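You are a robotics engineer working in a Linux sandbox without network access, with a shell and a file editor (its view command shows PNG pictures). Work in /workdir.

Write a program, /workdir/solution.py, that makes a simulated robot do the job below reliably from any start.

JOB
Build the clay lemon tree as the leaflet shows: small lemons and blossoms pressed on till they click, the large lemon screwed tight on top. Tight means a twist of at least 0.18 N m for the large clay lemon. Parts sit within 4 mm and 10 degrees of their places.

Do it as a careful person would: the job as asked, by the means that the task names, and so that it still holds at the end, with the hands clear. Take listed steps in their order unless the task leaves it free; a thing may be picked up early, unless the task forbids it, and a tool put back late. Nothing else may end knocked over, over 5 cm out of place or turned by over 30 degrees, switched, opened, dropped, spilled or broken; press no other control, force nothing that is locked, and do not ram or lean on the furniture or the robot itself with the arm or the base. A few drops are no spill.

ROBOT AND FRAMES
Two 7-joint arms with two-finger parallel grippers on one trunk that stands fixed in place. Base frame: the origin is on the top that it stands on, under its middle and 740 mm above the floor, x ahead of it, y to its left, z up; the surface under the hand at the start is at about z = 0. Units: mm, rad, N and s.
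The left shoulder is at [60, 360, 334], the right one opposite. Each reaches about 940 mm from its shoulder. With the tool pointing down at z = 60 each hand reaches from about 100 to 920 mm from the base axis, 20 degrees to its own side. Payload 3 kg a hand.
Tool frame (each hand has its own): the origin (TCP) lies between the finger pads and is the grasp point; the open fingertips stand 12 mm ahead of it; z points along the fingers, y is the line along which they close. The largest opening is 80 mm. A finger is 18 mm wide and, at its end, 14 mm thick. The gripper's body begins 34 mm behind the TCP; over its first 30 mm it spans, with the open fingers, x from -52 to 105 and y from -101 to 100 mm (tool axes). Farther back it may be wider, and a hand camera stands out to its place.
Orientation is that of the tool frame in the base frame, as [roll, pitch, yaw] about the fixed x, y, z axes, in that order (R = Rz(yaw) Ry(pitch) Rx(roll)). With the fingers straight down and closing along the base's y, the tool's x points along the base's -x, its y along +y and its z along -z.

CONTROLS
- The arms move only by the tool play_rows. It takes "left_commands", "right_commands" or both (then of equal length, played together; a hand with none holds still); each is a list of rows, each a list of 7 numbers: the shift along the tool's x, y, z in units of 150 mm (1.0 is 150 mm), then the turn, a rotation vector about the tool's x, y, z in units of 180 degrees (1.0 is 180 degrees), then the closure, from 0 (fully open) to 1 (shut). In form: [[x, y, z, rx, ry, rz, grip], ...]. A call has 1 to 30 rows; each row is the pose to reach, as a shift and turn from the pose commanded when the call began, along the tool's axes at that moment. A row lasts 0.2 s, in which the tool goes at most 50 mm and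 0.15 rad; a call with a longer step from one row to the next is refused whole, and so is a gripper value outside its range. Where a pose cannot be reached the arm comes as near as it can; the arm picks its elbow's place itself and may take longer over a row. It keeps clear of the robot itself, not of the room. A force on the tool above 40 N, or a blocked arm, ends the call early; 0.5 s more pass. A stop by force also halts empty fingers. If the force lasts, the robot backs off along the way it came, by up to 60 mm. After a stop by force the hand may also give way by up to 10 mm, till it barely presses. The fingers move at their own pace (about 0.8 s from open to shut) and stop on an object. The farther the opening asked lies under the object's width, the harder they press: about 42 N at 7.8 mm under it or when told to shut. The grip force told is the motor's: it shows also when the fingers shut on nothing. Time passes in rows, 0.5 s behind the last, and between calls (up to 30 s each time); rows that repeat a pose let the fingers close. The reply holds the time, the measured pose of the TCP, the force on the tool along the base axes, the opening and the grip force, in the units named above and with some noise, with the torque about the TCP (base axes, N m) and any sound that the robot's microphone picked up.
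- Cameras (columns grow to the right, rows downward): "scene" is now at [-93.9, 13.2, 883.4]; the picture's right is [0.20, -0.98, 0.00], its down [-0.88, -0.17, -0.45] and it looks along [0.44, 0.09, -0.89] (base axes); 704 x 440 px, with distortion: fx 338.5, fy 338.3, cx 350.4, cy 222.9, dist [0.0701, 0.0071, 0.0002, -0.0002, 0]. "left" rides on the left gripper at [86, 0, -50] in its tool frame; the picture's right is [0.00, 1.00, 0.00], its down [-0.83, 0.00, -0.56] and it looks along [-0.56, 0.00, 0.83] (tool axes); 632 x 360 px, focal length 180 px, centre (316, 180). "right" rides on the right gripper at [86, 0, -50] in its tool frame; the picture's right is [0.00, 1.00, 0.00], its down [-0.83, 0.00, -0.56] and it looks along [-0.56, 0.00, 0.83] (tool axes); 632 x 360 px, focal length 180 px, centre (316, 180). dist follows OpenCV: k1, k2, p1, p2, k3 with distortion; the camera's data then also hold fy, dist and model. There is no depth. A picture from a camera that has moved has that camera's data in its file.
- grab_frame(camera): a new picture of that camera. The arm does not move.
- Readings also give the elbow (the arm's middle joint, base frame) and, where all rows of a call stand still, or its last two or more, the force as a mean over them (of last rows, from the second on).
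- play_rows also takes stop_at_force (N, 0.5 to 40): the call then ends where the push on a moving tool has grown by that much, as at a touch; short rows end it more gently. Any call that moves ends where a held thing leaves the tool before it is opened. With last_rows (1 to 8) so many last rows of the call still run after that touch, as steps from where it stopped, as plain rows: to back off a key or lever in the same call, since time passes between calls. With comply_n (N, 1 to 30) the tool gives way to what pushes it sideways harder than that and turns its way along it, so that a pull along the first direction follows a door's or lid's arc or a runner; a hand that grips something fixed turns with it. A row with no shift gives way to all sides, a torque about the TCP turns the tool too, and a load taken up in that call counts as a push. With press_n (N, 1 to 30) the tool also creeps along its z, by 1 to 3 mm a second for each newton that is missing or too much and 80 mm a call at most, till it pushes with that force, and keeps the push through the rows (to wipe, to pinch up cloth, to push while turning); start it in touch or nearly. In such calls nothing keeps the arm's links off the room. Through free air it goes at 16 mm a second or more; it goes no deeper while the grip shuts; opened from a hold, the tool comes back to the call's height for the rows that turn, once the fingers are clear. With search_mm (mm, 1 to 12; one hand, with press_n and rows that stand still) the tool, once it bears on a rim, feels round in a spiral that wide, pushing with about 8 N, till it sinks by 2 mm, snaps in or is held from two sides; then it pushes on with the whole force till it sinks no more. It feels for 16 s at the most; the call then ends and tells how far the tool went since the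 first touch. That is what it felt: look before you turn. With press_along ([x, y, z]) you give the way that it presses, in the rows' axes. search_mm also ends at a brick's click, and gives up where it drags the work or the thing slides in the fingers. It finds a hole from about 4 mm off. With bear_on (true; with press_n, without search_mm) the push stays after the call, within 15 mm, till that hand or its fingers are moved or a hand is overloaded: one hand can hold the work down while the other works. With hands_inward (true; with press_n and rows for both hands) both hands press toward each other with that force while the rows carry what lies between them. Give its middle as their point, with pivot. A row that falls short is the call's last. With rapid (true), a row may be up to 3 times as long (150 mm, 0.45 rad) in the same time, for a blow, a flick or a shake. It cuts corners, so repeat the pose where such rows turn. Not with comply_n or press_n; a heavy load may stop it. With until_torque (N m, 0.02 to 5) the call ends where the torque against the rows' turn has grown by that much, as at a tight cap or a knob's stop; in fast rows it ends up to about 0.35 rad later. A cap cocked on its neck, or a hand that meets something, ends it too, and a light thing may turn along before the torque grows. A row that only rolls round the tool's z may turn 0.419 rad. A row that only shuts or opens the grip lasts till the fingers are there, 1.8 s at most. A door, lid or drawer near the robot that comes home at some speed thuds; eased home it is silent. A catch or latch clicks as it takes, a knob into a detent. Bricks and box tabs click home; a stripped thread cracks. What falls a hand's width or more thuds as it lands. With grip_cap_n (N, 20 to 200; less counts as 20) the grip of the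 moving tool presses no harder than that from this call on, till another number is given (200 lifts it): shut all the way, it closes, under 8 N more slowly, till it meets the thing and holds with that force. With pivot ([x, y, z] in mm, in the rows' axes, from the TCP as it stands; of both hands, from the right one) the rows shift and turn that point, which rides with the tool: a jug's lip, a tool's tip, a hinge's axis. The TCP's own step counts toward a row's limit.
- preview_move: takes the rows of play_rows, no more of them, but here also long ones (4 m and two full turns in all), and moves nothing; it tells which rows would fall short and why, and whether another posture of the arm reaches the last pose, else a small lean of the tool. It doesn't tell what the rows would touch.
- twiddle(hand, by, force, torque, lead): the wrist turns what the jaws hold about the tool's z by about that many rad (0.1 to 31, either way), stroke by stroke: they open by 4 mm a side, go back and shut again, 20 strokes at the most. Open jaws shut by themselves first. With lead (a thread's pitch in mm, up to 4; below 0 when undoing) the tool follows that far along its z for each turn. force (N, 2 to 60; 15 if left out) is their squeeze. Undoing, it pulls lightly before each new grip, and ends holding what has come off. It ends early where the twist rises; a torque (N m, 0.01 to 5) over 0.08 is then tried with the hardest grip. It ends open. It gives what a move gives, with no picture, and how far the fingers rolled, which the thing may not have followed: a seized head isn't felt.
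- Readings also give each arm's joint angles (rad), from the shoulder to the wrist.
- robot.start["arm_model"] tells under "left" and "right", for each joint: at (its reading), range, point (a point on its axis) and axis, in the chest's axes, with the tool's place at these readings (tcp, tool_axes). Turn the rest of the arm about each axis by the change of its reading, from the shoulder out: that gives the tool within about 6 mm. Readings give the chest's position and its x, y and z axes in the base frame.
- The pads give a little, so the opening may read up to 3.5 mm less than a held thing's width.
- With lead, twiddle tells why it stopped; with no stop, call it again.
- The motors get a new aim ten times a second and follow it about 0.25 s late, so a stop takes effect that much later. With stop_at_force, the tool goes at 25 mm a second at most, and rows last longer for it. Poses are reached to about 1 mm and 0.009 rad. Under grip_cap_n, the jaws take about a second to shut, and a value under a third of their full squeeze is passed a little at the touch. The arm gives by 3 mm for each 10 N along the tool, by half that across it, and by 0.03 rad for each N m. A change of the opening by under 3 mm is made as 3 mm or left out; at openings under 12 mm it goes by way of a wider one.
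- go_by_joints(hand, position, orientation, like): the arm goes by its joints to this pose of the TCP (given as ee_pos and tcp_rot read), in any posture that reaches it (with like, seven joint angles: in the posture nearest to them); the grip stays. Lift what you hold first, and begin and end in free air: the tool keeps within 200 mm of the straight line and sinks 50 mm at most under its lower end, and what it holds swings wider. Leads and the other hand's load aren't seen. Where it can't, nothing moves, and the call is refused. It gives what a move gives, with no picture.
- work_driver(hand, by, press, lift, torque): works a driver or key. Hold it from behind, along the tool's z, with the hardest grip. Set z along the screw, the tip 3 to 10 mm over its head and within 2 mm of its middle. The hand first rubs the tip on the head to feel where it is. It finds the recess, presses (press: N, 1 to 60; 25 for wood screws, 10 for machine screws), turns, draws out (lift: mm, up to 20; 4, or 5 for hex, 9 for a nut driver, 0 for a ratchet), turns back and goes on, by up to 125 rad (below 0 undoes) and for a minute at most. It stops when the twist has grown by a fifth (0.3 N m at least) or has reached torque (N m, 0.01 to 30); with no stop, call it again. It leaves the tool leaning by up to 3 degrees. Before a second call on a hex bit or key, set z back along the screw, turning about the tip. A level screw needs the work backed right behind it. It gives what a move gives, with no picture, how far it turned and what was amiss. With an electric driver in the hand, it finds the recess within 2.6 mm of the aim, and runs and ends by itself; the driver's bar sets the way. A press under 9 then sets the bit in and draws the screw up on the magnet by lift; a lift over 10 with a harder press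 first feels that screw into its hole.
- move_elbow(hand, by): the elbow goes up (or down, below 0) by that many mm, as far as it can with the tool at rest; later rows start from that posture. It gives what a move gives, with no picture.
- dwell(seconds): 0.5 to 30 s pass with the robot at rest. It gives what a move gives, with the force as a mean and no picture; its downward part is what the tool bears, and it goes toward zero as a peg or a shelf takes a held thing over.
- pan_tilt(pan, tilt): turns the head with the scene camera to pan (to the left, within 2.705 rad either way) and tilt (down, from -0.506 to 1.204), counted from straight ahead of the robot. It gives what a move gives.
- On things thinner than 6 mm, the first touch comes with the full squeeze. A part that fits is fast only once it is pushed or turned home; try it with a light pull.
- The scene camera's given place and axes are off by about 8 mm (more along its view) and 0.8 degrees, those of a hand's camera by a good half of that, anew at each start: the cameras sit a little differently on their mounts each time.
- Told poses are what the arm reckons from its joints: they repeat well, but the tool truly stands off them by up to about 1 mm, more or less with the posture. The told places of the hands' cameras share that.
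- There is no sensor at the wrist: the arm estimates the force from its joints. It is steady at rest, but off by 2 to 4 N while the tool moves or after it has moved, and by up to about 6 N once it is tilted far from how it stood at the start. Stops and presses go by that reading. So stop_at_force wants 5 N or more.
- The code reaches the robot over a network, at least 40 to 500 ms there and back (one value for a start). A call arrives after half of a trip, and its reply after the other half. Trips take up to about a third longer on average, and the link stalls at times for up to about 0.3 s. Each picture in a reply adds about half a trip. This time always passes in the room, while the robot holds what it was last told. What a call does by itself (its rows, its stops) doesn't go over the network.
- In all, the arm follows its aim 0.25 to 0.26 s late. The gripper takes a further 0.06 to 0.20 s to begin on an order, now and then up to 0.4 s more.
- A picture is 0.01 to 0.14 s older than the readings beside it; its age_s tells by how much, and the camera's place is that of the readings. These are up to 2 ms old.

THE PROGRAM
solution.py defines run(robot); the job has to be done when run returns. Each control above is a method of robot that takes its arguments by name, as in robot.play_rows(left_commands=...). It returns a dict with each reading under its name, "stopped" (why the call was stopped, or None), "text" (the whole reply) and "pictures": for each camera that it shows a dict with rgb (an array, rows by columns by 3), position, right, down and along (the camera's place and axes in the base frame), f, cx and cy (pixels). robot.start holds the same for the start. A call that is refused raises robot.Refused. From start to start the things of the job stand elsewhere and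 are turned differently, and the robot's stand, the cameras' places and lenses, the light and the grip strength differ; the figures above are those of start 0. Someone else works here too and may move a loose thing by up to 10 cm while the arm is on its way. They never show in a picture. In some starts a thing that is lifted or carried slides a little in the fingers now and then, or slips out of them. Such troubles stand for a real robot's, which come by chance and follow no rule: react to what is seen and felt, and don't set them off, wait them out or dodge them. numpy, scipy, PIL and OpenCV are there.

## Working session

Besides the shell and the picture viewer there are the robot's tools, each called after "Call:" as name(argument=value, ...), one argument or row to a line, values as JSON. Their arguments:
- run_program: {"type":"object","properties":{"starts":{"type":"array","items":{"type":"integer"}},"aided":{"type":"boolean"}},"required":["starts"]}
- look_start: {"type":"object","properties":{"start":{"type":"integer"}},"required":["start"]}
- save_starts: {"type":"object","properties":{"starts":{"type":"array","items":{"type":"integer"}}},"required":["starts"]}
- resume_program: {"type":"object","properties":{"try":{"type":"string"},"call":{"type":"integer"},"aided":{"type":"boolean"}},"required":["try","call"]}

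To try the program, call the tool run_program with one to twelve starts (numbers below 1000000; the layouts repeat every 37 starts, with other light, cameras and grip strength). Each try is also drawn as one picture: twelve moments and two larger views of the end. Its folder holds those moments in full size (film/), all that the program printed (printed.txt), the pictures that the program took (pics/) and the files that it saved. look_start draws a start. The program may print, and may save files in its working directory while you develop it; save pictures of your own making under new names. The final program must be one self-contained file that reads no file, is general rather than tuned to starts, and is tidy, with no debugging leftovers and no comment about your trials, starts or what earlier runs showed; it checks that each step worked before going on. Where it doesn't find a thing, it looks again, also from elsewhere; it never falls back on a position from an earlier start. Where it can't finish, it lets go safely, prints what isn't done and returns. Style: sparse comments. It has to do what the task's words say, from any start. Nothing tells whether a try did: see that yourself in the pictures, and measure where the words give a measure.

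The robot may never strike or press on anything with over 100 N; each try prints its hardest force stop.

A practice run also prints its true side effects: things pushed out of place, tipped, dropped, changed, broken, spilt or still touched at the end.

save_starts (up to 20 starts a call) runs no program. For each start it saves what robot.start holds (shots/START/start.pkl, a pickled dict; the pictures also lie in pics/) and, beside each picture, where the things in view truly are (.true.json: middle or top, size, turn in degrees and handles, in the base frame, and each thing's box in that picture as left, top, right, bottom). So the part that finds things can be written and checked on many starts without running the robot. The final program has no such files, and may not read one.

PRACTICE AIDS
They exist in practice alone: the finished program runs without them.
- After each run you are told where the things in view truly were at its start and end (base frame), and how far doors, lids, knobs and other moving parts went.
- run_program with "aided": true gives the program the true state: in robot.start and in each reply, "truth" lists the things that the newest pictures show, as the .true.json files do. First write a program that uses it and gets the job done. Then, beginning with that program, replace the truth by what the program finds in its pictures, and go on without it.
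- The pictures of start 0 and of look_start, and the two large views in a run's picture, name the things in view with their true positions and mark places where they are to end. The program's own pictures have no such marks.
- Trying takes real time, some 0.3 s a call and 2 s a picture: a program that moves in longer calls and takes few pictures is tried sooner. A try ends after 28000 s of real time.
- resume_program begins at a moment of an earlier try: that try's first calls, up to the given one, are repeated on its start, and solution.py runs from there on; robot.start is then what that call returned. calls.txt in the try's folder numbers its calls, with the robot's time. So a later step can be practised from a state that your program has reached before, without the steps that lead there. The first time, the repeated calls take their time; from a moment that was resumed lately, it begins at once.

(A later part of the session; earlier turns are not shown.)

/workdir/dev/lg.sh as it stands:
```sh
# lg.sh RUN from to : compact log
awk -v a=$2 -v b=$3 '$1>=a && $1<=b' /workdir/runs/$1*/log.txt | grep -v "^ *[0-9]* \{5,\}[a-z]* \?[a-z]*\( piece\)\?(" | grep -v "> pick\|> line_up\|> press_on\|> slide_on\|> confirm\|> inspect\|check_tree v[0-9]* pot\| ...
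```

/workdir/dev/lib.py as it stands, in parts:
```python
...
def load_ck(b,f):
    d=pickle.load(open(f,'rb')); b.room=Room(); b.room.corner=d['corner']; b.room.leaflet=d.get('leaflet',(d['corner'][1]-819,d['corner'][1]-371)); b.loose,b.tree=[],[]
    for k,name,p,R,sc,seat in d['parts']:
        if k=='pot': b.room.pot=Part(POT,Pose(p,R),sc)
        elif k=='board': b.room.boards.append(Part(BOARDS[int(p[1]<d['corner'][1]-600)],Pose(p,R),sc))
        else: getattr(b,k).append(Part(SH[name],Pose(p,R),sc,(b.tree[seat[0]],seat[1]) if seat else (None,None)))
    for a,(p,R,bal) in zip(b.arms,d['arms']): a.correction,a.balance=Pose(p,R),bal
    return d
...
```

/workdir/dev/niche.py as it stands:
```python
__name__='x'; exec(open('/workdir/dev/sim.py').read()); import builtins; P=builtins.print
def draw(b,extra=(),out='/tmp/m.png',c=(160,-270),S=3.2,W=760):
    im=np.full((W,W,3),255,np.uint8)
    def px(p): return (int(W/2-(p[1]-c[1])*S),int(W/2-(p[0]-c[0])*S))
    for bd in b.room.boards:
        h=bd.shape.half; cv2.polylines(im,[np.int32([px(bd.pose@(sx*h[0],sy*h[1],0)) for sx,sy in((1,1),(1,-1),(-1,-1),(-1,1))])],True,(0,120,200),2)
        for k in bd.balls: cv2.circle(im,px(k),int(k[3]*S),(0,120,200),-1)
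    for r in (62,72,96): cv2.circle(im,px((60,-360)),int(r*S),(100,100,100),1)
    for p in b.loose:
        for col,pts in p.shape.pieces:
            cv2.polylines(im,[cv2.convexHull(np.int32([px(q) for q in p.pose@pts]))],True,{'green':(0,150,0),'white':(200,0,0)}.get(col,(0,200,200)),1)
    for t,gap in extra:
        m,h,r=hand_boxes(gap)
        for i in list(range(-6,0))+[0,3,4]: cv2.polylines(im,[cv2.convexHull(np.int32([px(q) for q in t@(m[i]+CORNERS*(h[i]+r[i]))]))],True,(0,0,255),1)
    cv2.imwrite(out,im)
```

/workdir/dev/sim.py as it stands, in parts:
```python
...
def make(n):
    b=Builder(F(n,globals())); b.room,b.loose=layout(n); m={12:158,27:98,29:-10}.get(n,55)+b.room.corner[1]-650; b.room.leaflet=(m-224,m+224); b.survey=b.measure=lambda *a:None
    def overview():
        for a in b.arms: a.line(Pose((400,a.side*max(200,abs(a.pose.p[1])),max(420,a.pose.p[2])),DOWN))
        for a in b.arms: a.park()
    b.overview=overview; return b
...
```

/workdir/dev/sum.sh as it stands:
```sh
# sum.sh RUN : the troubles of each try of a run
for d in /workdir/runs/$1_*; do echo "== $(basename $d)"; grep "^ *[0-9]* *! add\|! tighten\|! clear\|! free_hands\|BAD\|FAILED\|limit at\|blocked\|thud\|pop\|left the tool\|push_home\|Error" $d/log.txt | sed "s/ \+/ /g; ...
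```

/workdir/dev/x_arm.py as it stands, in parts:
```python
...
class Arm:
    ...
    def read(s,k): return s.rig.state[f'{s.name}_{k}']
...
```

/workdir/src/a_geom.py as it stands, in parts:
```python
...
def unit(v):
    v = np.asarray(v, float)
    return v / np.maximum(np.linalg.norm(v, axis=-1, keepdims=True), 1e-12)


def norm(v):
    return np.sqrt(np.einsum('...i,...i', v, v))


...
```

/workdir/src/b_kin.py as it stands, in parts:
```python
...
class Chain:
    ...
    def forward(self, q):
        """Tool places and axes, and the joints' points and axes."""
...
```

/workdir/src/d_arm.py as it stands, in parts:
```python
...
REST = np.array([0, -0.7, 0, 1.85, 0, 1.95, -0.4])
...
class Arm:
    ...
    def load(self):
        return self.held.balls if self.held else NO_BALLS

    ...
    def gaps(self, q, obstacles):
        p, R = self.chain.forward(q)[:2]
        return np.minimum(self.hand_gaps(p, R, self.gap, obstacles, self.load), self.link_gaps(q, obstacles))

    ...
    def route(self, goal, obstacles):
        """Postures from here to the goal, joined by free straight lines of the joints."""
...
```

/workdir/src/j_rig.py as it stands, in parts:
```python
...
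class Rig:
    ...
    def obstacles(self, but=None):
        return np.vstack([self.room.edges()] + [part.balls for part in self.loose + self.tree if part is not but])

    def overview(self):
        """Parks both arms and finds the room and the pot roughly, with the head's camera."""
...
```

Call:
run_program(
  starts=[41,78,51,68,29,30,34,35,36],
  aided=true,
)

```text
start 41: the program ran to its end; ended at 4183 s after 1619 calls; force stops 1, the hardest at 228 N; side effects: none; picture: runs/037_start41/film.png
truly, at the start (base frame, mm): majolica pot middle [358.0, 79.0, 100.0], turned 162.0 degrees; long trunk piece middle [242.0, 303.0, 27.0], turned 64.0 degrees; long trunk piece middle [312.0, 428.0, 27.0], turned 97.0 degrees; short trunk piece middle [255.0, 374.0, 18.0], turned 106.0 degrees; large leafy branch middle [368.0, 308.0, 19.0], turned -91.0 degrees; small leafy branch middle [418.0, -306.0, 19.0], turned -66.0 degrees; small clay lemon middle [270.0, -120.0, 31.0], turned -90.0 degrees; small clay lemon middle [310.0, -187.0, 24.0], turned -14.0 degrees; small clay lemon middle [302.0, -244.0, 25.0], turned -92.0 degrees; small clay lemon middle [300.0, -296.0, 25.0], turned 143.0 degrees; white clay blossom middle [190.0, -94.0, 20.0], turned -107.0 degrees; white clay blossom middle [145.0, -189.0, 11.0], turned -80.0 degrees; white clay blossom middle [212.0, -236.0, 20.0], turned -90.0 degrees; white clay blossom middle [161.0, -281.0, 10.0], turned 125.0 degrees; small clay lemon middle [349.0, -108.0, 25.0], turned 173.0 degrees; small clay lemon middle [440.0, -181.0, 25.0], turned -144.0 degrees
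truly, at the end (base frame, mm): majolica pot middle [358.0, 79.0, 100.0], turned 162.0 degrees; long trunk piece middle [312.0, 428.0, 27.0], turned 97.0 degrees; short trunk piece middle [255.0, 374.0, 18.0], turned 106.0 degrees; large leafy branch middle [358.0, 79.0, 106.0], turned -108.0 degrees; small leafy branch middle [418.0, -306.0, 19.0], turned -67.0 degrees; small clay lemon middle [420.0, 111.0, 127.0], turned -120.0 degrees; small clay lemon middle [310.0, -187.0, 24.0], turned -14.0 degrees; small clay lemon middle [296.0, 47.0, 127.0], turned -136.0 degrees; small clay lemon middle [300.0, -296.0, 25.0], turned 143.0 degrees; white clay blossom middle [428.0, 56.0, 116.0], turned -90.0 degrees; white clay blossom middle [380.0, 150.0, 116.0], turned -177.0 degrees; white clay blossom middle [335.0, 9.0, 116.0], turned 105.0 degrees; white clay blossom middle [137.0, -297.0, 10.0], turned 103.0 degrees; small clay lemon middle [349.0, -108.0, 25.0], turned 173.0 degrees; small clay lemon middle [326.0, 141.0, 127.0], turned 74.0 degrees; small clay lemon middle [445.0, -117.0, 25.0], turned -34.0 degrees
Trying again: move stopped: stopped (left hand): the force on the tool passed its limit at 228 N (the readings are from after the stop); the commanded pose is now the measured one
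Trying again: no grasp brings the blossom to the tree
Trying again: no grasp brings the blossom to the tree
Trying again: no grasp brings the blossom to the tree
Trying again: no grasp brings the blossom to the tree
Trying again: no grasp brings the blossom to the tree
Trying again: no grasp brings the blossom to the tree
Trying again: no grasp brings the blossom to the tree
Trying again: no grasp brings the blossom to the tree
Trying again: no grasp brings the blossom to the tree
Not finished: too many tries failed. Still to do: blossom, long trunk piece, small branch, small lemon, small lemon, small lemon, small lemon, short trunk piece, large lemon, tightening the large lemon.
real 5087 cpu 1660 calls 1618 looks 362 []

start 78: the program ran to its end; ended at 2435 s after 1290 calls; force stops 0; side effects: none; picture: runs/037_start78/film.png
truly, at the start (base frame, mm): majolica pot middle [358.0, 79.0, 100.0], turned 162.0 degrees; long trunk piece middle [242.0, 303.0, 27.0], turned 64.0 degrees; long trunk piece middle [312.0, 428.0, 27.0], turned 97.0 degrees; short trunk piece middle [255.0, 374.0, 18.0], turned 106.0 degrees; large leafy branch middle [368.0, 308.0, 19.0], turned -91.0 degrees; small leafy branch middle [418.0, -306.0, 19.0], turned -66.0 degrees; small clay lemon middle [270.0, -120.0, 31.0], turned -90.0 degrees; small clay lemon middle [310.0, -187.0, 24.0], turned -14.0 degrees; small clay lemon middle [302.0, -244.0, 25.0], turned -92.0 degrees; small clay lemon middle [300.0, -296.0, 25.0], turned 143.0 degrees; white clay blossom middle [190.0, -94.0, 20.0], turned -107.0 degrees; white clay blossom middle [145.0, -189.0, 11.0], turned -80.0 degrees; white clay blossom middle [212.0, -236.0, 20.0], turned -90.0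 degrees; white clay blossom middle [161.0, -281.0, 10.0], turned 125.0 degrees; small clay lemon middle [349.0, -108.0, 25.0], turned 173.0 degrees; small clay lemon middle [440.0, -181.0, 25.0], turned -144.0 degrees
truly, at the end (base frame, mm): majolica pot middle [358.0, 79.0, 100.0], turned 162.0 degrees; short trunk piece middle [358.0, 79.0, 177.0], turned 162.0 degrees; large leafy branch middle [358.0, 79.0, 106.0], turned -108.0 degrees; small leafy branch middle [358.0, 78.0, 160.0], turned -18.0 degrees; small clay lemon middle [390.0, 16.0, 127.0], turned -16.0 degrees; small clay lemon middle [402.0, 65.0, 181.0], turned -150.0 degrees; small clay lemon middle [421.0, 110.0, 127.0], turned 60.0 degrees; small clay lemon middle [296.0, 47.0, 127.0], turned -122.0 degrees; white clay blossom middle [429.0, 55.0, 116.0], turned 18.0 degrees; white clay blossom middle [381.0, 149.0, 116.0], turned 167.0 degrees; white clay blossom middle [335.0, 8.0, 116.0], turned -75.0 degrees; white clay blossom middle [288.0, 102.0, 116.0], turned 82.0 degrees; small clay lemon middle [327.0, 141.0, 127.0], turned 31.0 degrees; small clay lemon middle [344.0, 35.0, 181.0], turned -60.0 degrees; small clay lemon middle [372.0, 122.0, 181.0], turned 16.0 degrees; small clay lemon middle [314.0, 92.0, 181.0], turned -106.0 degrees
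Trying again: move stopped: stopped (right hand): the held thing left the tool; the commanded pose is now the measured one
Trying again: the fingers met something at the small lemon
Trying again: the fingers met something at the small lemon
Trying again: the tree has been moved
The lemon tree is built.
real 3378 cpu 539 calls 1289 looks 229 ['stopped (right hand): the held thing left the tool; the commanded pose is now the measured one']

start 51: the program ran to its end; ended at 1689 s after 898 calls; force stops 0; side effects: none; picture: runs/037_start51/film.png
truly, at the start (base frame, mm): majolica pot middle [356.0, 28.0, 100.0], turned -95.0 degrees; long trunk piece middle [216.0, 390.0, 27.0], turned -90.0 degrees; short trunk piece middle [216.0, 274.0, 18.0], turned -90.0 degrees; large leafy branch middle [360.0, 344.0, 19.0], turned -77.0 degrees; small leafy branch middle [453.0, -289.0, 19.0], turned -63.0 degrees; small clay lemon middle [202.0, -14.0, 15.0], turned 23.0 degrees; small clay lemon middle [327.0, -275.0, 25.0], turned 155.0 degrees; small clay lemon middle [263.0, -212.0, 25.0], turned -173.0 degrees; small clay lemon middle [210.0, -147.0, 25.0], turned 90.0 degrees; white clay blossom middle [212.0, -119.0, 20.0], turned -90.0 degrees; white clay blossom middle [341.0, -178.0, 20.0], turned -2.0 degrees; white clay blossom middle [130.0, -217.0, 11.0], turned 155.0 degrees; white clay blossom middle [170.0, -310.0, 10.0], turned -136.0 degrees; small clay lemon middle [328.0, -120.0, 31.0], turned -90.0 degrees; small clay lemon middle [454.0, -137.0, 25.0], turned -45.0 degrees; small clay lemon middle [386.0, -120.0, 31.0], turned -90.0 degrees
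truly, at the end (base frame, mm): majolica pot middle [356.0, 27.0, 100.0], turned -96.0 degrees; long trunk piece middle [356.0, 27.0, 132.0], turned 18.0 degrees; short trunk piece middle [356.0, 27.0, 177.0], turned -99.0 degrees; large leafy branch middle [357.0, 28.0, 106.0], turned -96.0 degrees; small leafy branch middle [357.0, 27.0, 160.0], turned 84.0 degrees; small clay lemon middle [352.0, -19.0, 181.0], turned 105.0 degrees; small clay lemon middle [402.0, 22.0, 181.0], turned -17.0 degrees; small clay lemon middle [361.0, 73.0, 181.0], turned 44.0 degrees; small clay lemon middle [311.0, 32.0, 181.0], turned 150.0 degrees; white clay blossom middle [430.0, 20.0, 116.0], turned -46.0 degrees; white clay blossom middle [349.0, -46.0, 116.0], turned 11.0 degrees; white clay blossom middle [365.0, 101.0, 116.0], turned -127.0 degrees; white clay blossom middle [283.0, 36.0, 116.0], turned 40.0 degrees; small clay lemon middle [411.0, 71.0, 127.0], turned -15.0 degrees; small clay lemon middle [302.0, -16.0, 127.0], turned -136.0 degrees; small clay lemon middle [401.0, -27.0, 127.0], turned -106.0 degrees
The lemon tree is built.
real 2317 cpu 253 calls 897 looks 161 []

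start 68: the program ran to its end; ended at 1644 s after 900 calls; force stops 0; side effects: none; picture: runs/037_start68/film.png
truly, at the start (base frame, mm): majolica pot middle [310.0, 50.0, 100.0], turned 114.0 degrees; long trunk piece middle [261.0, 458.0, 18.0], turned 113.0 degrees; long trunk piece middle [325.0, 442.0, 11.0], turned 5.0 degrees; short trunk piece middle [227.0, 270.0, 18.0], turned -17.0 degrees; large leafy branch middle [362.0, 298.0, 19.0], turned -90.0 degrees; small leafy branch middle [427.0, -296.0, 19.0], turned -133.0 degrees; small clay lemon middle [268.0, -111.0, 31.0], turned -88.0 degrees; small clay lemon middle [270.0, -168.0, 31.0], turned -88.0 degrees; small clay lemon middle [272.0, -226.0, 31.0], turned -88.0 degrees; small clay lemon middle [288.0, -314.0, 25.0], turned -65.0 degrees; white clay blossom middle [194.0, -84.0, 20.0], turned -150.0 degrees; white clay blossom middle [142.0, -153.0, 11.0], turned -13.0 degrees; white clay blossom middle [190.0, -243.0, 20.0], turned -69.0 degrees; white clay blossom middle [216.0, -287.0, 20.0], turned -88.0 degrees; small clay lemon middle [325.0, -108.0, 31.0], turned -88.0 degrees; small clay lemon middle [394.0, -129.0, 25.0], turned 129.0 degrees
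truly, at the end (base frame, mm): majolica pot middle [310.0, 50.0, 100.0], turned 115.0 degrees; long trunk piece middle [310.0, 50.0, 132.0], turned 40.0 degrees; short trunk piece middle [310.0, 50.0, 177.0], turned -116.0 degrees; large leafy branch middle [310.0, 51.0, 106.0], turned -66.0 degrees; small leafy branch middle [310.0, 50.0, 160.0], turned 110.0 degrees; small clay lemon middle [285.0, -15.0, 127.0], turned 16.0 degrees; small clay lemon middle [375.0, 26.0, 127.0], turned -149.0 degrees; small clay lemon middle [335.0, 116.0, 127.0], turned -43.0 degrees; small clay lemon middle [326.0, 7.0, 181.0], turned -79.0 degrees; white clay blossom middle [243.0, 20.0, 116.0], turned -87.0 degrees; white clay blossom middle [280.0, 118.0, 116.0], turned 137.0 degrees; white clay blossom middle [378.0, 81.0, 116.0], turned -46.0 degrees; white clay blossom middle [340.0, -17.0, 116.0], turned -30.0 degrees; small clay lemon middle [245.0, 75.0, 127.0], turned -30.0 degrees; small clay lemon middle [353.0, 66.0, 181.0], turned 13.0 degrees; small clay lemon middle [294.0, 93.0, 181.0], turned 57.0 degrees
Trying again: the large lemon did not come up
The lemon tree is built.
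real 2390 cpu 331 calls 899 looks 150 ['stopped in row 4 (left hand): the held thing left the tool; the commanded pose is now the measured o']

start 29: the program ran to its end; ended at 1239 s after 704 calls; force stops 0; side effects: none; picture: runs/037_start29/film.png
truly, at the start (base frame, mm): majolica pot middle [299.0, 77.0, 100.0], turned -154.0 degrees; long trunk piece middle [353.0, 460.0, 18.0], turned 39.0 degrees; long trunk piece middle [242.0, 309.0, 27.0], turned 64.0 degrees; short trunk piece middle [218.0, 458.0, 9.0], turned 123.0 degrees; large leafy branch middle [368.0, 303.0, 19.0], turned -90.0 degrees; small leafy branch middle [392.0, -322.0, 19.0], turned 45.0 degrees; small clay lemon middle [270.0, -120.0, 31.0], turned -90.0 degrees; small clay lemon middle [295.0, -181.0, 24.0], turned -39.0 degrees; small clay lemon middle [270.0, -236.0, 31.0], turned -90.0 degrees; small clay lemon middle [270.0, -294.0, 31.0], turned -90.0 degrees; white clay blossom middle [199.0, -86.0, 20.0], turned 102.0 degrees; white clay blossom middle [212.0, -178.0, 20.0], turned -90.0 degrees; white clay blossom middle [203.0, -222.0, 20.0], turned 171.0 degrees; white clay blossom middle [170.0, -289.0, 10.0], turned 93.0 degrees; small clay lemon middle [341.0, -102.0, 25.0], turned 119.0 degrees; small clay lemon middle [365.0, -205.0, 25.0], turned 141.0 degrees
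truly, at the end (base frame, mm): majolica pot middle [299.0, 77.0, 100.0], turned -154.0 degrees; long trunk piece middle [353.0, 460.0, 18.0], turned 39.0 degrees; long trunk piece middle [299.0, 77.0, 78.0], turned 90.0 degrees; short trunk piece middle [218.0, 458.0, 9.0], turned 123.0 degrees; large leafy branch middle [299.0, 77.0, 106.0], turned -64.0 degrees; small leafy branch middle [392.0, -322.0, 19.0], turned 45.0 degrees; small clay lemon middle [366.0, 54.0, 127.0], turned -44.0 degrees; small clay lemon middle [295.0, -181.0, 24.0], turned -39.0 degrees; small clay lemon middle [277.0, 11.0, 127.0], turned -120.0 degrees; small clay lemon middle [322.0, 143.0, 127.0], turned 152.0 degrees; white clay blossom middle [366.0, 110.0, 116.0], turned 130.0 degrees; white clay blossom middle [233.0, 44.0, 116.0], turned 154.0 degrees; white clay blossom middle [332.0, 11.0, 116.0], turned 81.0 degrees; white clay blossom middle [151.0, -305.0, 10.0], turned 17.0 degrees; small clay lemon middle [327.0, -260.0, 24.0], turned -121.0 degrees; small clay lemon middle [365.0, -205.0, 25.0], turned 141.0 degrees
Trying again: the right arm fell short
Trying again: the right arm fell short
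Trying again: the right arm fell short
Trying again: the right arm fell short
Trying again: the right arm fell short
Trying again: the right arm fell short
Trying again: the right arm fell short
Trying again: the right arm fell short
Trying again: the right arm fell short
Trying again: the right arm fell short
Not finished: too many tries failed. Still to do: blossom, long trunk piece, small branch, small lemon, small lemon, small lemon, small lemon, short trunk piece, large lemon, tightening the large lemon.
real 1642 cpu 304 calls 703 looks 99 []

start 30: the program ran to its end; ended at 1514 s after 845 calls; force stops 0; side effects: none; picture: runs/037_start30/film.png
truly, at the start (base frame, mm): majolica pot middle [378.0, 71.0, 100.0], turned -126.0 degrees; long trunk piece middle [230.0, 383.0, 27.0], turned -78.0 degrees; long trunk piece middle [258.0, 452.0, 18.0], turned -93.0 degrees; short trunk piece middle [223.0, 335.0, 18.0], turned -138.0 degrees; large leafy branch middle [342.0, 288.0, 19.0], turned -92.0 degrees; small leafy branch middle [380.0, -315.0, 19.0], turned -89.0 degrees; small clay lemon middle [242.0, -121.0, 24.0], turned 180.0 degrees; small clay lemon middle [267.0, -177.0, 31.0], turned -87.0 degrees; small clay lemon middle [354.0, -155.0, 24.0], turned 40.0 degrees; small clay lemon middle [274.0, -293.0, 31.0], turned -87.0 degrees; white clay blossom middle [192.0, -90.0, 20.0], turned 14.0 degrees; white clay blossom middle [182.0, -171.0, 20.0], turned -136.0 degrees; white clay blossom middle [213.0, -238.0, 20.0], turned -87.0 degrees; white clay blossom middle [223.0, -322.0, 20.0], turned 149.0 degrees; small clay lemon middle [365.0, -107.0, 25.0], turned 10.0 degrees; small clay lemon middle [539.0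, -281.0, 16.0], turned 169.0 degrees
truly, at the end (base frame, mm): majolica pot middle [378.0, 71.0, 100.0], turned -126.0 degrees; long trunk piece middle [378.0, 71.0, 132.0], turned -37.0 degrees; short trunk piece middle [378.0, 71.0, 177.0], turned 152.0 degrees; large leafy branch middle [378.0, 71.0, 106.0], turned -126.0 degrees; small leafy branch middle [378.0, 71.0, 160.0], turned -126.0 degrees; small clay lemon middle [405.0, 108.0, 181.0], turned -165.0 degrees; small clay lemon middle [388.0, 2.0, 127.0], turned 18.0 degrees; small clay lemon middle [351.0, 34.0, 181.0], turned 43.0 degrees; small clay lemon middle [447.0, 81.0, 127.0], turned -102.0 degrees; white clay blossom middle [421.0, 131.0, 116.0], turned 86.0 degrees; white clay blossom middle [334.0, 11.0, 116.0], turned -133.0 degrees; white clay blossom middle [438.0, 27.0, 116.0], turned -73.0 degrees; white clay blossom middle [318.0, 114.0, 116.0], turned 21.0 degrees; small clay lemon middle [341.0, 98.0, 181.0], turned 70.0 degrees; small clay lemon middle [309.0, 60.0, 127.0], turned 75.0 degrees; small clay lemon middle [415.0, 43.0, 181.0], turned -61.0 degrees
Trying again: the long trunk piece cannot be brought to the tree in this grasp
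Trying again: the small branch did not come up
Trying again: the small lemon is not where it was
The lemon tree is built.
real 1970 cpu 109 calls 844 looks 159 ['stopped in row 4 (left hand): the held thing left the tool; the commanded pose is now the measured o']

start 34: the program ran to its end; ended at 1276 s after 728 calls; force stops 0; side effects: none; picture: runs/037_start34/film.png
truly, at the start (base frame, mm): majolica pot middle [341.0, -135.0, 100.0], turned -1.0 degrees; long trunk piece middle [266.0, 240.0, 27.0], turned -90.0 degrees; long trunk piece middle [306.0, 172.0, 27.0], turned -81.0 degrees; short trunk piece middle [306.0, 218.0, 18.0], turned 80.0 degrees; large leafy branch middle [418.0, 153.0, 19.0], turned -90.0 degrees; small leafy branch middle [434.0, -463.0, 19.0], turned 7.0 degrees; small clay lemon middle [241.0, -242.0, 25.0], turned -60.0 degrees; small clay lemon middle [388.0, -359.0, 25.0], turned 76.0 degrees; small clay lemon middle [320.0, -386.0, 31.0], turned -90.0 degrees; small clay lemon middle [320.0, -444.0, 31.0], turned -90.0 degrees; white clay blossom middle [374.0, -256.0, 20.0], turned -24.0 degrees; white clay blossom middle [262.0, -328.0, 20.0], turned -90.0 degrees; white clay blossom middle [262.0, -386.0, 20.0], turned -90.0 degrees; small clay lemon middle [495.0, -248.0, 25.0], turned -152.0 degrees; small clay lemon middle [511.0, -325.0, 25.0], turned 121.0 degrees; small clay lemon middle [436.0, -270.0, 31.0], turned -90.0 degrees
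truly, at the end (base frame, mm): majolica pot middle [341.0, -135.0, 100.0], turned -1.0 degrees; long trunk piece middle [341.0, -135.0, 132.0], turned 135.0 degrees; short trunk piece middle [341.0, -135.0, 177.0], turned 34.0 degrees; large leafy branch middle [341.0, -135.0, 106.0], turned -91.0 degrees; small leafy branch middle [341.0, -135.0, 160.0], turned -1.0 degrees; small clay lemon middle [342.0, -89.0, 181.0], turned 89.0 degrees; small clay lemon middle [295.0, -134.0, 181.0], turned 1.0 degrees; small clay lemon middle [390.0, -185.0, 127.0], turned 180.0 degrees; small clay lemon middle [293.0, -85.0, 127.0], turned 31.0 degrees; white clay blossom middle [340.0, -209.0, 116.0], turned 86.0 degrees; white clay blossom middle [342.0, -61.0, 116.0], turned -90.0 degrees; white clay blossom middle [267.0, -134.0, 116.0], turned -72.0 degrees; white clay blossom middle [415.0, -136.0, 116.0], turned -42.0 degrees; small clay lemon middle [387.0, -135.0, 181.0], turned 2.0 degrees; small clay lemon middle [341.0, -181.0, 181.0], turned -30.0 degrees; small clay lemon middle [392.0, -86.0, 127.0], turned -30.0 degrees
The lemon tree is built.
real 1753 cpu 141 calls 727 looks 122 []

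start 35: the program ran to its end; ended at 1524 s after 899 calls; force stops 0; side effects: none; picture: runs/037_start35/film.png
truly, at the start (base frame, mm): majolica pot middle [378.0, 41.0, 100.0], turned 78.0 degrees; long trunk piece middle [261.0, 462.0, 18.0], turned 58.0 degrees; long trunk piece middle [238.0, 351.0, 27.0], turned 125.0 degrees; short trunk piece middle [238.0, 275.0, 18.0], turned -118.0 degrees; large leafy branch middle [417.0, 390.0, 19.0], turned 88.0 degrees; small leafy branch middle [460.0, -277.0, 19.0], turned -117.0 degrees; small clay lemon middle [270.0, -120.0, 31.0], turned -90.0 degrees; small clay lemon middle [270.0, -178.0, 31.0], turned -90.0 degrees; small clay lemon middle [298.0, -251.0, 25.0], turned 140.0 degrees; small clay lemon middle [294.0, -321.0, 25.0], turned -39.0 degrees; white clay blossom middle [189.0, -102.0, 20.0], turned 28.0 degrees; white clay blossom middle [212.0, -178.0, 20.0], turned -90.0 degrees; white clay blossom middle [192.0, -244.0, 20.0], turned 2.0 degrees; white clay blossom middle [212.0, -294.0, 20.0], turned -90.0 degrees; small clay lemon middle [328.0, -120.0, 31.0], turned -90.0 degrees; small clay lemon middle [380.0, -143.0, 24.0], turned 79.0 degrees
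truly, at the end (base frame, mm): majolica pot middle [382.0, 43.0, 100.0], turned 81.0 degrees; long trunk piece middle [382.0, 43.0, 132.0], turned -2.0 degrees; long trunk piece middle [382.0, 43.0, 78.0], turned 175.0 degrees; short trunk piece middle [382.0, 43.0, 177.0], turned 160.0 degrees; large leafy branch middle [382.0, 43.0, 106.0], turned 81.0 degrees; small leafy branch middle [381.0, 43.0, 160.0], turned -99.0 degrees; small clay lemon middle [325.0, 2.0, 127.0], turned -87.0 degrees; small clay lemon middle [423.0, -13.0, 127.0], turned -27.0 degrees; small clay lemon middle [336.0, 50.0, 181.0], turned -26.0 degrees; small clay lemon middle [374.0, -3.0, 181.0], turned -56.0 degrees; white clay blossom middle [393.0, 116.0, 116.0], turned -167.0 degrees; white clay blossom middle [455.0, 32.0, 116.0], turned -41.0 degrees; white clay blossom middle [308.0, 54.0, 116.0], turned 171.0 degrees; white clay blossom middle [370.0, -30.0, 116.0], turned -69.0 degrees; small clay lemon middle [438.0, 84.0, 127.0], turned -87.0 degrees; small clay lemon middle [427.0, 36.0, 181.0], turned 19.0 degrees
Trying again: the blossom does not lie as it did
The lemon tree is built.
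real 2061 cpu 147 calls 898 looks 162 []

start 36: the program ran to its end; ended at 1463 s after 767 calls; force stops 1, the hardest at 104 N; side effects: none; picture: runs/037_start36/film.png
truly, at the start (base frame, mm): majolica pot middle [355.0, 31.0, 100.0], turned -49.0 degrees; long trunk piece middle [239.0, 380.0, 27.0], turned -48.0 degrees; long trunk piece middle [360.0, 384.0, 27.0], turned -21.0 degrees; short trunk piece middle [229.0, 282.0, 18.0], turned 146.0 degrees; large leafy branch middle [365.0, 268.0, 19.0], turned -91.0 degrees; small leafy branch middle [471.0, -298.0, 19.0], turned 38.0 degrees; small clay lemon middle [270.0, -120.0, 31.0], turned -90.0 degrees; small clay lemon middle [165.0, -196.0, 15.0], turned 162.0 degrees; small clay lemon middle [299.0, -257.0, 25.0], turned 158.0 degrees; small clay lemon middle [455.0, -128.0, 25.0], turned -48.0 degrees; white clay blossom middle [202.0, -329.0, 20.0], turned -160.0 degrees; white clay blossom middle [202.0, -272.0, 20.0], turned -63.0 degrees; white clay blossom middle [217.0, -135.0, 20.0], turned -90.0 degrees; white clay blossom middle [322.0, -305.0, 20.0], turned -92.0 degrees; small clay lemon middle [238.0, -38.0, 15.0], turned -91.0 degrees; small clay lemon middle [291.0, -212.0, 24.0], turned -61.0 degrees
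truly, at the end (base frame, mm): majolica pot middle [356.0, 31.0, 100.0], turned -50.0 degrees; long trunk piece middle [356.0, 32.0, 132.0], turned -26.0 degrees; short trunk piece middle [356.0, 31.0, 177.0], turned 97.0 degrees; large leafy branch middle [356.0, 31.0, 106.0], turned -49.0 degrees; small leafy branch middle [356.0, 32.0, 160.0], turned 130.0 degrees; small clay lemon middle [426.0, 26.0, 127.0], turned -105.0 degrees; small clay lemon middle [326.0, 67.0, 181.0], turned 0.0 degrees; small clay lemon middle [361.0, 101.0, 127.0], turned 45.0 degrees; small clay lemon middle [286.0, 36.0, 127.0], turned -150.0 degrees; white clay blossom middle [412.0, 79.0, 116.0], turned -159.0 degrees; white clay blossom middle [308.0, 87.0, 116.0], turned -120.0 degrees; white clay blossom middle [300.0, -17.0, 116.0], turned 75.0 degrees; white clay blossom middle [404.0, -25.0, 116.0], turned -87.0 degrees; small clay lemon middle [391.0, 61.0, 181.0], turned -165.0 degrees; small clay lemon middle [386.0, -4.0, 181.0], turned -166.0 degrees; small clay lemon middle [351.0, -39.0, 127.0], turned -90.0 degrees
Trying again: move stopped: stopped (left hand): the force on the tool passed its limit at 104 N (the readings are from after the stop); the commanded pose is now the measured one
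The lemon tree is built.
real 1896 cpu 99 calls 766 looks 139 []
```

```bash
cd /workdir; for s in 41 36; do N=$(grep "limit at" runs/037_start$s/log.txt | head -1 | awk '{print $1}'); echo == $s $N; sh dev/lg.sh 037_start$s $((N-14)) $((N+3)) 230 | grep -v "fit <genexpr>\|in_place"; done
```

```text
== 41 662
 654 < inspect v108 blossom(144.9 -292.9 6.3) t68 s0.72 err(0.7 0.4 -0.2) dtilt -0
 654 > shove blossom(144.9 -292.9 6.3) t68 s0.72
 662 POSTURE left (0.80 0.55 0.52 2.20 -1.19 0.11 0.79) (0.52 0.23 0.42 2.19 -0.29 1.40 0.73)
 662 . go_by_joints l (340.7 51.0 179.7) F (5 4 8) gap 80.0 stopped (left hand): the force on the tool passed its limit at 228 N (the readings are from after the stop)
 662 ! add Trouble(move stopped: stopped (left hand): the force on the tool passed its limit at 228 N (the readings are from after the stop); the commanded pose is now the measured one)
 662 > free_hands
 663 . l {saf: 15} (340.9 50.6 204.3) F (1 1 2) gap 80.0
 663 > survey
== 36 551
 538 . l {saf: 6} (395.2 61.4 181.3) F (0 2 3) gap 29.8
 539 . l {press_n: 9} (396.1 61.5 178.9) F (-0 3 8) gap 29.8 heard: snap
 544 > add sl 15
 551 POSTURE left (0.85 0.51 0.51 2.14 -0.45 0.59 -0.41) (0.62 0.34 0.32 2.00 -0.45 1.63 -0.09)
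 551 . go_by_joints l (387.1 57.5 203.8) F (6 -1 16) gap 79.6 stopped (left hand): the force on the tool passed its limit at 104 N (the readings are from after the stop)
 551 ! add Trouble(move stopped: stopped (left hand): the force on the tool passed its limit at 104 N (the readings are from after the stop); the commanded pose is now the measured one)
 551 > free_hands
 552 . l {saf: 15} (385.6 59.6 225.3) F (-1 1 -2) gap 79.6
 553 . l {saf: 15} (386.7 58.0 229.0) F (-0 0 -0) gap 79.6
 553 > survey
```

```bash
cd /workdir; ls -a runs/037_start36 | tr '\n' ' '; echo; sed -n 538,556p runs/037_start36/calls.txt; awk '$1>=540 && $1<=552' runs/037_start36/log.txt | grep -v "genexpr\|in_place" | cut -c1-200; echo; sed -n 646,664p runs/037_start41/calls.txt;  awk '$1>=650 && $1<=662' runs/037_start41/log.txt | cut -c1-200; grep -c REFUSED runs/037_start{36,41}/log.txt; awk '$1<=662' runs/037_start41/log.txt | grep -c REFUSED;  awk '$1<=551' runs/037_start36/log.txt | grep -c REFUSED
```

```text
. .. calls.txt ck1.pkl ck10.pkl ck11.pkl ck12.pkl ck13.pkl ck14.pkl ck15.pkl ck16.pkl ck17.pkl ck18.pkl ck2.pkl ck3.pkl ck4.pkl ck5.pkl ck6.pkl ck7.pkl ck8.pkl ck9.pkl film film.png log.txt pics printed.txt solution.py v 
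538 945.5 s play_rows
539 947.3 s play_rows
540 949.2 s play_rows
541 951.5 s play_rows
542 952.9 s play_rows
543 953.9 s play_rows
544 955.0 s play_rows
545 955.3 s grab_frame
546 957.3 s play_rows
547 959.2 s go_by_joints
548 961.5 s go_by_joints
549 962.6 s play_rows
550 962.9 s grab_frame
551 967.1 s go_by_joints
552 970.0 s go_by_joints
553 971.8 s play_rows
554 972.8 s play_rows
555 973.9 s play_rows
556 977.2 s go_by_joints
 542  > confirm left
 544   fit check_tree v95 pot(354.2 31.2 -0.8) t0 h10 y40.5 s0.43 d (-0.0 -0.0 0.0) ray 0.0 rot (0.0 -0.0 0.0)
 544   fit check_tree v95 pot(350.5 35.3 -0.8) t0 h12 y40.8 s0.33 d (-3.7 4.1 -0.0) ray 1.7 rot (0.0 -0.0 0.3)
 544 > add small lemon 15
 544  > inspect small lemon(175.3 -176.6 20.4) t104 h-117 y-103.4 s0.72
 551  POSTURE left (0.85 0.51 0.51 2.14 -0.45 0.59 -0.41) (0.62 0.34 0.32 2.00 -0.45 1.63 -0.09)
 551  . go_by_joints l  (387.1 57.5 203.8) F (6 -1 16) gap 79.6 stopped (left hand): the force on the tool passed its limit at 104 N (the readings are from after the stop)
 551 ! add Trouble('move stopped: stopped (left hand): the force on the tool passed its limit at 104 N (the readings are from after the stop); the commanded pose is now the measured one')
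 551 > free_hands
 552  . play_rows l {'stop_at_force': 15} (385.6 59.6 225.3) F (-1 1 -2) gap 79.6

646 1485.4 s go_by_joints
647 1486.5 s play_rows
648 1486.8 s grab_frame
649 1488.4 s go_by_joints
650 1489.4 s play_rows
651 1489.7 s grab_frame
652 1493.5 s go_by_joints
653 1494.6 s play_rows
654 1494.9 s grab_frame
655 1500.4 s go_by_joints
656 1501.5 s play_rows
657 1501.8 s grab_frame
658 1504.8 s go_by_joints
659 1505.8 s play_rows
660 1506.2 s grab_frame
661 1511.4 s go_by_joints
662 1512.5 s play_rows
663 1512.9 s grab_frame
664 1525.3 s go_by_joints
 654  < inspect v108 blossom(144.9 -292.9 6.3) t68 h-152 y-162.6 s0.72 err(0.7 0.4 -0.2) dtilt -0
 654  > shove blossom(144.9 -292.9 6.3) t68 h-152 y-162.6 s0.72
 654  > inspect blossom(144.9 -292.9 6.3) t68 h-152 y-162.6 s0.72
 662  POSTURE left (0.80 0.55 0.52 2.20 -1.19 0.11 0.79) (0.52 0.23 0.42 2.19 -0.29 1.40 0.73)
 662  . go_by_joints l  (340.7 51.0 179.7) F (5 4 8) gap 80.0 stopped (left hand): the force on the tool passed its limit at 228 N (the readings are from after the stop)
 662 ! add Trouble('move stopped: stopped (left hand): the force on the tool passed its limit at 228 N (the readings are from after the stop); the commanded pose is now the measured one')
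 662 > free_hands
runs/037_start36/log.txt:1
runs/037_start41/log.txt:43
43
0
```

```bash
cd /workdir; cat > /tmp/s1.py <<'E'
exec(open('/workdir/dev/niche.py').read())
np.set_printoptions(precision=2,suppress=True,linewidth=150)
for run,ids,like,stop in (('037_start41',range(107,113),(0.80,0.55,0.52,2.20,-1.19,0.11,0.79),(0.52,0.23,0.42,2.19,-0.29,1.40,0.73)),('037_start36',range(95,98),(0.85,0.51,0.51,2.14,-0.45,0.59,-0.41),(0.62,0.34,0.32,2.00,-0.45,1.63,-0.09))):
    for n in ids:
        d=pickle.load(open(f'/workdir/runs/{run}/v/{n:03d}.pkl','rb')); q=d['qs'][0]
        P(run,n,d['hand'],d['tool'][0].round(),q,'frac',(np.array(stop)-q)/(np.array(like)-q))
E
python3 /tmp/s1.py; awk '$1<=664' runs/037_start41/calls.txt | grep -c grab_frame
```

```text
037_start41 107 left [ 182. -271.   54.] [0.36 1.11 0.93 1.89 0.3  0.51 1.2 ] frac [ 0.36  1.57  1.24  0.97  0.4  -2.22  1.15]
037_start41 108 left [ 129. -229.  107.] [ 0.68  0.59  0.64  2.18 -1.3   0.18  0.84] frac [ -1.37   8.62   1.87   0.44   9.41 -17.97   2.13]
037_start41 109 left [ 182. -271.   54.] [0.31 1.18 0.98 1.9  0.14 0.5  1.3 ] frac [ 0.43  1.51  1.22  0.97  0.33 -2.34  1.12]
037_start41 110 left [330. 270. 297.] [ 1.12 -1.11 -0.75  2.84 -0.68  1.35  0.92] frac [ 1.86  0.81  0.92  1.02 -0.75 -0.04  1.47]
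037_start41 111 left [301. 250. 263.] [ 1.29 -0.89 -0.94  2.73 -0.4   1.45  0.84] frac [ 1.57  0.78  0.93  1.02 -0.14  0.04  2.18]
037_start41 112 left [258. -24. 289.] [ 2.52 -1.08 -1.21  2.42 -0.99  1.43 -3.39] frac [ 1.16  0.8   0.94  1.05 -3.52  0.02  0.99]
037_start36 95 left [397.  62. 226.] [ 0.61  0.26 -0.07  2.03  0.41  1.59 -2.77] frac [ 0.04  0.31  0.67 -0.25  1.   -0.04  1.14]
037_start36 96 left [ 166. -192.   89.] [ 0.83  0.51  0.53  2.15 -0.46  0.59 -2.5 ] frac [-11.11   -inf  10.05  11.     1.      inf   1.15]
037_start36 97 left [330. 270. 296.] [ 1.13 -1.12 -0.75  2.84 -0.68  1.35  0.92] frac [ 1.83  0.9   0.85  1.2   1.   -0.37  0.76]
123/tmp/s1.py:6: RuntimeWarning: divide by zero encountered in divide
  P(run,n,d['hand'],d['tool'][0].round(),q,'frac',(np.array(stop)-q)/(np.array(like)-q))
```

```bash
cd /workdir; cat > /tmp/s2.py <<'E'
exec(open('/workdir/dev/niche.py').read())
np.set_printoptions(precision=2,suppress=True,linewidth=170)
for run,n,ck,v,like,stop in (('037_start41',4,10,109,(0.80,0.55,0.52,2.20,-1.19,0.11,0.79),(0.52,0.23,0.42,2.19,-0.29,1.40,0.73)),('037_start36',36,15,96,(0.85,0.51,0.51,2.14,-0.45,0.59,-0.41),(0.62,0.34,0.32,2.00,-0.45,1.63,-0.09))):
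    b=make(n); b.overview(); load_ck(b,f'/workdir/runs/{run}/ck{ck}.pkl'); a=b.arms[0]
    q0=pickle.load(open(f'/workdir/runs/{run}/v/{v:03d}.pkl','rb'))['qs'][0]; b.state['left_joint angles']=q0; like=np.array(like)
    for k in range(3): P('route',*a.route(like,b.obstacles()))
    q=np.linspace(REST,like,21); p,R=a.chain.forward(q)[:2]; d=unit(p[-1]-p[0]); P(p[0],p[-1]); P('dev',norm(np.cross(p-p[0],d)).round()); P('gaps',a.gaps(q,b.obstacles()).round())
    P('stop gap',a.gaps(np.array([stop]),b.obstacles()),norm(np.cross(a.chain.forward(np.array(stop))[0]-p[0],d)))
E
python3 /tmp/s2.py
```

```text
route [0.28 1.12 1.02 1.94 0.16 0.52 1.33] [ 0.   -0.7   0.    1.85  0.    1.95 -0.4 ] [ 0.8   0.55  0.52  2.2  -1.19  0.11  0.79]
route [0.28 1.12 1.02 1.94 0.16 0.52 1.33] [ 0.   -0.7   0.    1.85  0.    1.95 -0.4 ] [ 0.8   0.55  0.52  2.2  -1.19  0.11  0.79]
route [0.28 1.12 1.02 1.94 0.16 0.52 1.33] [ 0.   -0.7   0.    1.85  0.    1.95 -0.4 ] [ 0.8   0.55  0.52  2.2  -1.19  0.11  0.79]
[332.82 360.   658.05] [ 123.08 -229.03  106.19]
dev [  0.  42.  83. 123. 161. 196. 229. 258. 282. 302. 315. 321. 319. 308. 289. 261. 224. 178. 125.  65.   0.]
gaps [107. 122. 126. 126. 126. 103.  81.  64.  52.  45.  45.  53.  67.  90. 119. 134. 135. 137.  65.  33.  23.]
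stop gap [2.75] [199.73]
route [ 0.   -0.7   0.    1.85  0.    1.95 -0.4 ] [ 0.85  0.51  0.51  2.14 -0.45  0.59 -0.41]
route [ 0.   -0.7   0.    1.85  0.    1.95 -0.4 ] [ 0.85  0.51  0.51  2.14 -0.45  0.59 -0.41]
route [ 0.   -0.7   0.    1.85  0.    1.95 -0.4 ] [ 0.85  0.51  0.51  2.14 -0.45  0.59 -0.41]
[332.86 360.14 657.96] [ 169.92 -196.42   91.3 ]
dev [  0.  37.  72. 105. 136. 163. 186. 206. 222. 232. 238. 239. 234. 223. 207. 186. 159. 126.  89.  46.   0.]
gaps [107. 126. 126. 126. 126. 106.  88.  75.  67.  65.  68.  77.  92. 113. 133.  94.  77.  82.  79.  62.  28.]
stop gap [0.25] [191.22]
```

```bash
cd /workdir; grep POSTURE runs/03[3-7]*/log.txt | cut -c1-170 | head -20; grep -h REFUSED runs/03[67]*/log.txt | awk '{$1="";print}' | cut -c1-50 | sort | uniq -c; sh dev/sum.sh 037 9 | grep -v "^== 037_start3[46]"
```

```text
runs/033_start38/log.txt: 549   POSTURE right (1.07 -0.02 -0.03 2.33 -0.00 0.83 -1.06) (0.84 -0.02 0.20 2.33 0.01 0.83 -1.07)
runs/033_start41/log.txt: 164  POSTURE left (0.40 0.00 0.02 2.41 0.13 1.37 0.15) (0.60 0.01 -0.19 2.41 0.13 1.37 0.15)
runs/033_start41/log.txt: 372    POSTURE left (0.88 0.00 0.04 2.55 -0.07 0.63 1.29) (0.45 0.00 0.46 2.55 -0.07 0.63 1.28)
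runs/033_start41/log.txt: 398  POSTURE left (0.58 0.20 0.32 2.10 -0.27 -0.25 -2.37) (0.64 0.20 0.21 2.08 -0.48 -0.25 -2.17)
runs/033_start41/log.txt: 555   POSTURE left (0.40 0.03 0.06 2.39 0.21 1.12 0.33) (0.20 0.04 0.26 2.39 0.20 1.13 0.34)
runs/033_start47/log.txt: 709  POSTURE left (0.51 -1.44 0.48 1.18 0.59 2.01 -0.70) (2.45 0.27 1.13 1.10 -1.53 2.54 0.33)
runs/033_start47/log.txt: 725  POSTURE left (1.01 -1.34 0.89 1.30 0.49 2.21 -0.74) (1.33 -0.72 1.42 1.34 -0.07 2.08 -0.21)
runs/033_start47/log.txt: 728  POSTURE right (-0.10 -0.37 0.66 1.70 -0.63 1.02 0.77) (0.41 -0.27 0.30 1.67 -0.85 1.14 0.88)
runs/033_start47/log.txt: 731  POSTURE right (0.82 0.52 0.50 2.12 -2.03 -0.22 1.62) (0.84 0.50 0.45 2.17 -1.82 -0.23 1.41)
runs/033_start51/log.txt: 183    POSTURE left (1.01 -0.01 -0.00 2.56 -0.09 0.58 -2.32) (0.81 -0.01 0.20 2.57 -0.09 0.58 -2.32)
runs/033_start52/log.txt: 334    POSTURE left (0.54 0.01 0.10 2.53 0.09 0.62 0.26) (0.30 0.01 0.34 2.53 0.07 0.62 0.27)
runs/033_start52/log.txt: 427    POSTURE right (0.92 -0.02 -0.00 2.34 0.00 0.83 -0.81) (0.70 -0.02 0.21 2.34 0.01 0.83 -0.81)
runs/033_start68/log.txt:  30 POSTURE right (0.93 0.01 -0.23 2.26 0.21 1.73 0.20) (0.62 0.01 0.08 2.26 0.21 1.73 0.21)
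runs/033_start8/log.txt: 296    POSTURE left (1.10 0.01 0.17 2.69 -1.18 1.21 -0.42) (0.85 0.01 0.41 2.69 -1.18 1.22 -0.43)
runs/035_start16/log.txt: 395   POSTURE right (0.99 -0.01 -0.02 2.44 -0.00 0.71 0.98) (0.78 -0.01 0.20 2.44 0.00 0.71 0.98)
runs/035_start16/log.txt: 479  POSTURE right (0.32 -0.05 0.25 2.61 -0.02 0.68 -2.49) (0.54 -0.05 0.02 2.62 -0.04 0.68 -2.48)
runs/035_start18/log.txt: 242    POSTURE left (0.98 0.04 -0.04 2.49 -0.02 0.66 -1.15) (0.77 0.04 0.16 2.49 -0.03 0.66 -1.15)
runs/035_start20/log.txt: 305   POSTURE right (0.13 -0.04 0.17 2.47 0.43 0.95 0.86) (-0.10 -0.04 0.39 2.47 0.44 0.95 0.85)
runs/035_start20/log.txt: 572  POSTURE left (0.57 -1.19 0.04 1.46 -1.33 1.05 -2.54) (1.60 -0.94 0.46 1.51 -2.38 1.79 -2.72)
runs/035_start21/log.txt: 135    POSTURE left (0.00 -0.00 0.05 2.60 2.51 -0.30 0.53) (-0.24 -0.00 0.29 2.59 2.51 -0.31 0.53)
    377  REFUSED go_by_joints it found no way there; nothi
== 037_start29
 369 approach opt[left c1.1 (162 -256 80) z(-0.00 -0.42 -0.91) g80] FAILED
 405 approach opt[left c30.2 (165 -288 21) z(-0.48 -0.15 -0.86) g44 lean-98] FAILED
 423 approach opt[left c33.6 (167 -289 23) z(-0.63 -0.11 -0.77) g38 lean108] FAILED
 431 approach opt[left c37.9 (164 -289 22) z(-0.47 -0.14 -0.87) g45 lean-97] FAILED
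 438 approach opt[left c39.5 (167 -290 23) z(-0.61 0.01 -0.79) g34 lean106] FAILED
 452 approach opt[left c47.6 (167 -290 23) z(-0.71 0.04 -0.71) g34 lean114] FAILED
 476 approach opt[left c45.0 (165 -290 24) z(-0.51 0.00 -0.86) g45 lean-99] FAILED
 479 approach opt[left c49.1 (165 -287 24) z(-0.44 -0.25 -0.86) g44 lean-95] FAILED
 562 approach opt[left c6.0 (164 -286 81) z(-0.21 -0.37 -0.91) g80] FAILED
== 037_start30
 299 truth held err(3.9 0.5 -2.3) dtilt -1 BAD
 426 truth held err(1.3 -0.8 12.8) dtilt 1 BAD
 430 truth held err(-2.0 -0.6 8.6) dtilt 1 BAD
 430 ! add (the long trunk piece cannot be brought to the tree in this grasp)
 435 truth held err(-5.3 -0.5 2.6) dtilt 1 BAD
 526 . l {stop_at_force: 25} (380.6 -315.0 69.2) F (-0 1 -1) gap 14.8 stopped in row 4 (left hand): the held thing left the tool
 526 ! add (the small branch did not come up)
 588 truth held err(0.3 -0.0 2.8) dtilt -0 BAD
 671 ! add Gone(the sl is not where it was)
== 037_start35
 426 ! add (the blossom does not lie as it did)
 525 truth held err(-2.5 0.9 3.2) dtilt 1 BAD
 802 > push_home large lemon(383.4 43.9 188.2) t3 s0.57
 817 > push_home large lemon(383.0 44.8 187.9) t5 s0.46
 830 > push_home large lemon(381.8 44.4 187.7) t4 s0.54
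 551 . go_by_joints l (387.1 57.5 203.8) F (6 -1 16) gap 79.6 stopped (left hand): the force on the tool passed its limit at 104 N 
 551 ! add (move stopped: stopped (left hand): the force on the tool passed its limit at 104 N 
== 037_start41
 346 approach opt[left c28.1 (164 -277 17) z(-0.36 -0.10 -0.93) g44 lean-87] FAILED
 349 approach opt[left c35.5 (167 -276 18) z(-0.68 -0.18 -0.71) g44 lean109] FAILED
 365 approach opt[left c39.1 (156 -279 22) z(-0.49 -0.13 -0.86) g37 lean-95] FAILED
 384 approach opt[left c38.7 (157 -279 21) z(-0.70 -0.12 -0.71) g37 lean110] FAILED
 392 approach opt[left c42.6 (163 -277 16) z(-0.32 -0.19 -0.93) g34 lean-82] FAILED
 397 approach opt[left c47.6 (165 -277 19) z(-0.39 -0.07 -0.92) g34 lean-89] FAILED
 578 approach opt[left c21.4 (171 -315 31) z(-0.82 -0.14 -0.56) g0 lean122] FAILED
 662 . go_by_joints l (340.7 51.0 179.7) F (5 4 8) gap 80.0 stopped (left hand): the force on the tool passed its limit at 228 N 
 662 ! add (move stopped: stopped (left hand): the force on the tool passed its limit at 228 N 
== 037_start51
 298 < inspect v53 blossom(177.9 -310.0 6.3) t68 s0.57 err(1.6 2.1 -0.3) dtilt 1 BAD
 307 approach opt[left c3.9 (175 -289 81) z(-0.21 -0.37 -0.91) g80] FAILED
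 524 approach opt[left c1.9 (176 -241 68) z(-0.37 -0.21 -0.91) g80] FAILED
 556 truth held err(-2.9 -0.3 1.7) dtilt -2 BAD
== 037_start68
 333 truth held err(-3.0 -0.1 1.4) dtilt 1 BAD
 708 approach opt[right c7.2 (184 319 35) z(-0.37 0.17 -0.91) g58 lean-120] FAILED
 713 approach opt[right c9.3 (185 319 34) z(-0.60 0.10 -0.80) g51 lean135] FAILED
 718 approach opt[right c11.8 (181 320 30) z(-0.61 0.46 -0.65) g66 lean154] FAILED
 722 approach opt[right c14.0 (186 320 34) z(-0.68 -0.02 -0.73) g58 lean142] FAILED
 736 approach opt[right c14.3 (184 319 37) z(-0.35 0.06 -0.93) g58 lean-120] FAILED
 752 approach opt[right c15.2 (185 321 37) z(-0.40 -0.08 -0.91) g61 lean-130] FAILED
 761 . l {stop_at_force: 25} (183.0 318.7 75.6) F (-5 -1 -1) gap 33.6 stopped in row 4 (left hand): the held thing left the tool
 761 ! add (the large lemon did not come up)
== 037_start78
 151 . go_by_joints r (401.3 -111.5 138.6) F (1 -0 -0) gap 0.0 stopped (right hand): the held thing left the tool
 151 ! line_up (move stopped: stopped (right hand): the held thing left the tool
 151 ! press_on (move stopped: stopped (right hand): the held thing left the tool
 151 ! add (move stopped: stopped (right hand): the held thing left the tool
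 237 ! add (the fingers met something at the sl)
 297 ! add (the fingers met something at the sl)
 390 ! add (the tree has been moved)
 602 approach opt[left c29.7 (165 -278 20) z(-0.36 -0.10 -0.93) g44 lean-87] FAILED
 619 approach opt[left c34.6 (157 -280 21) z(-0.70 -0.12 -0.71) g37 lean110] FAILED
```

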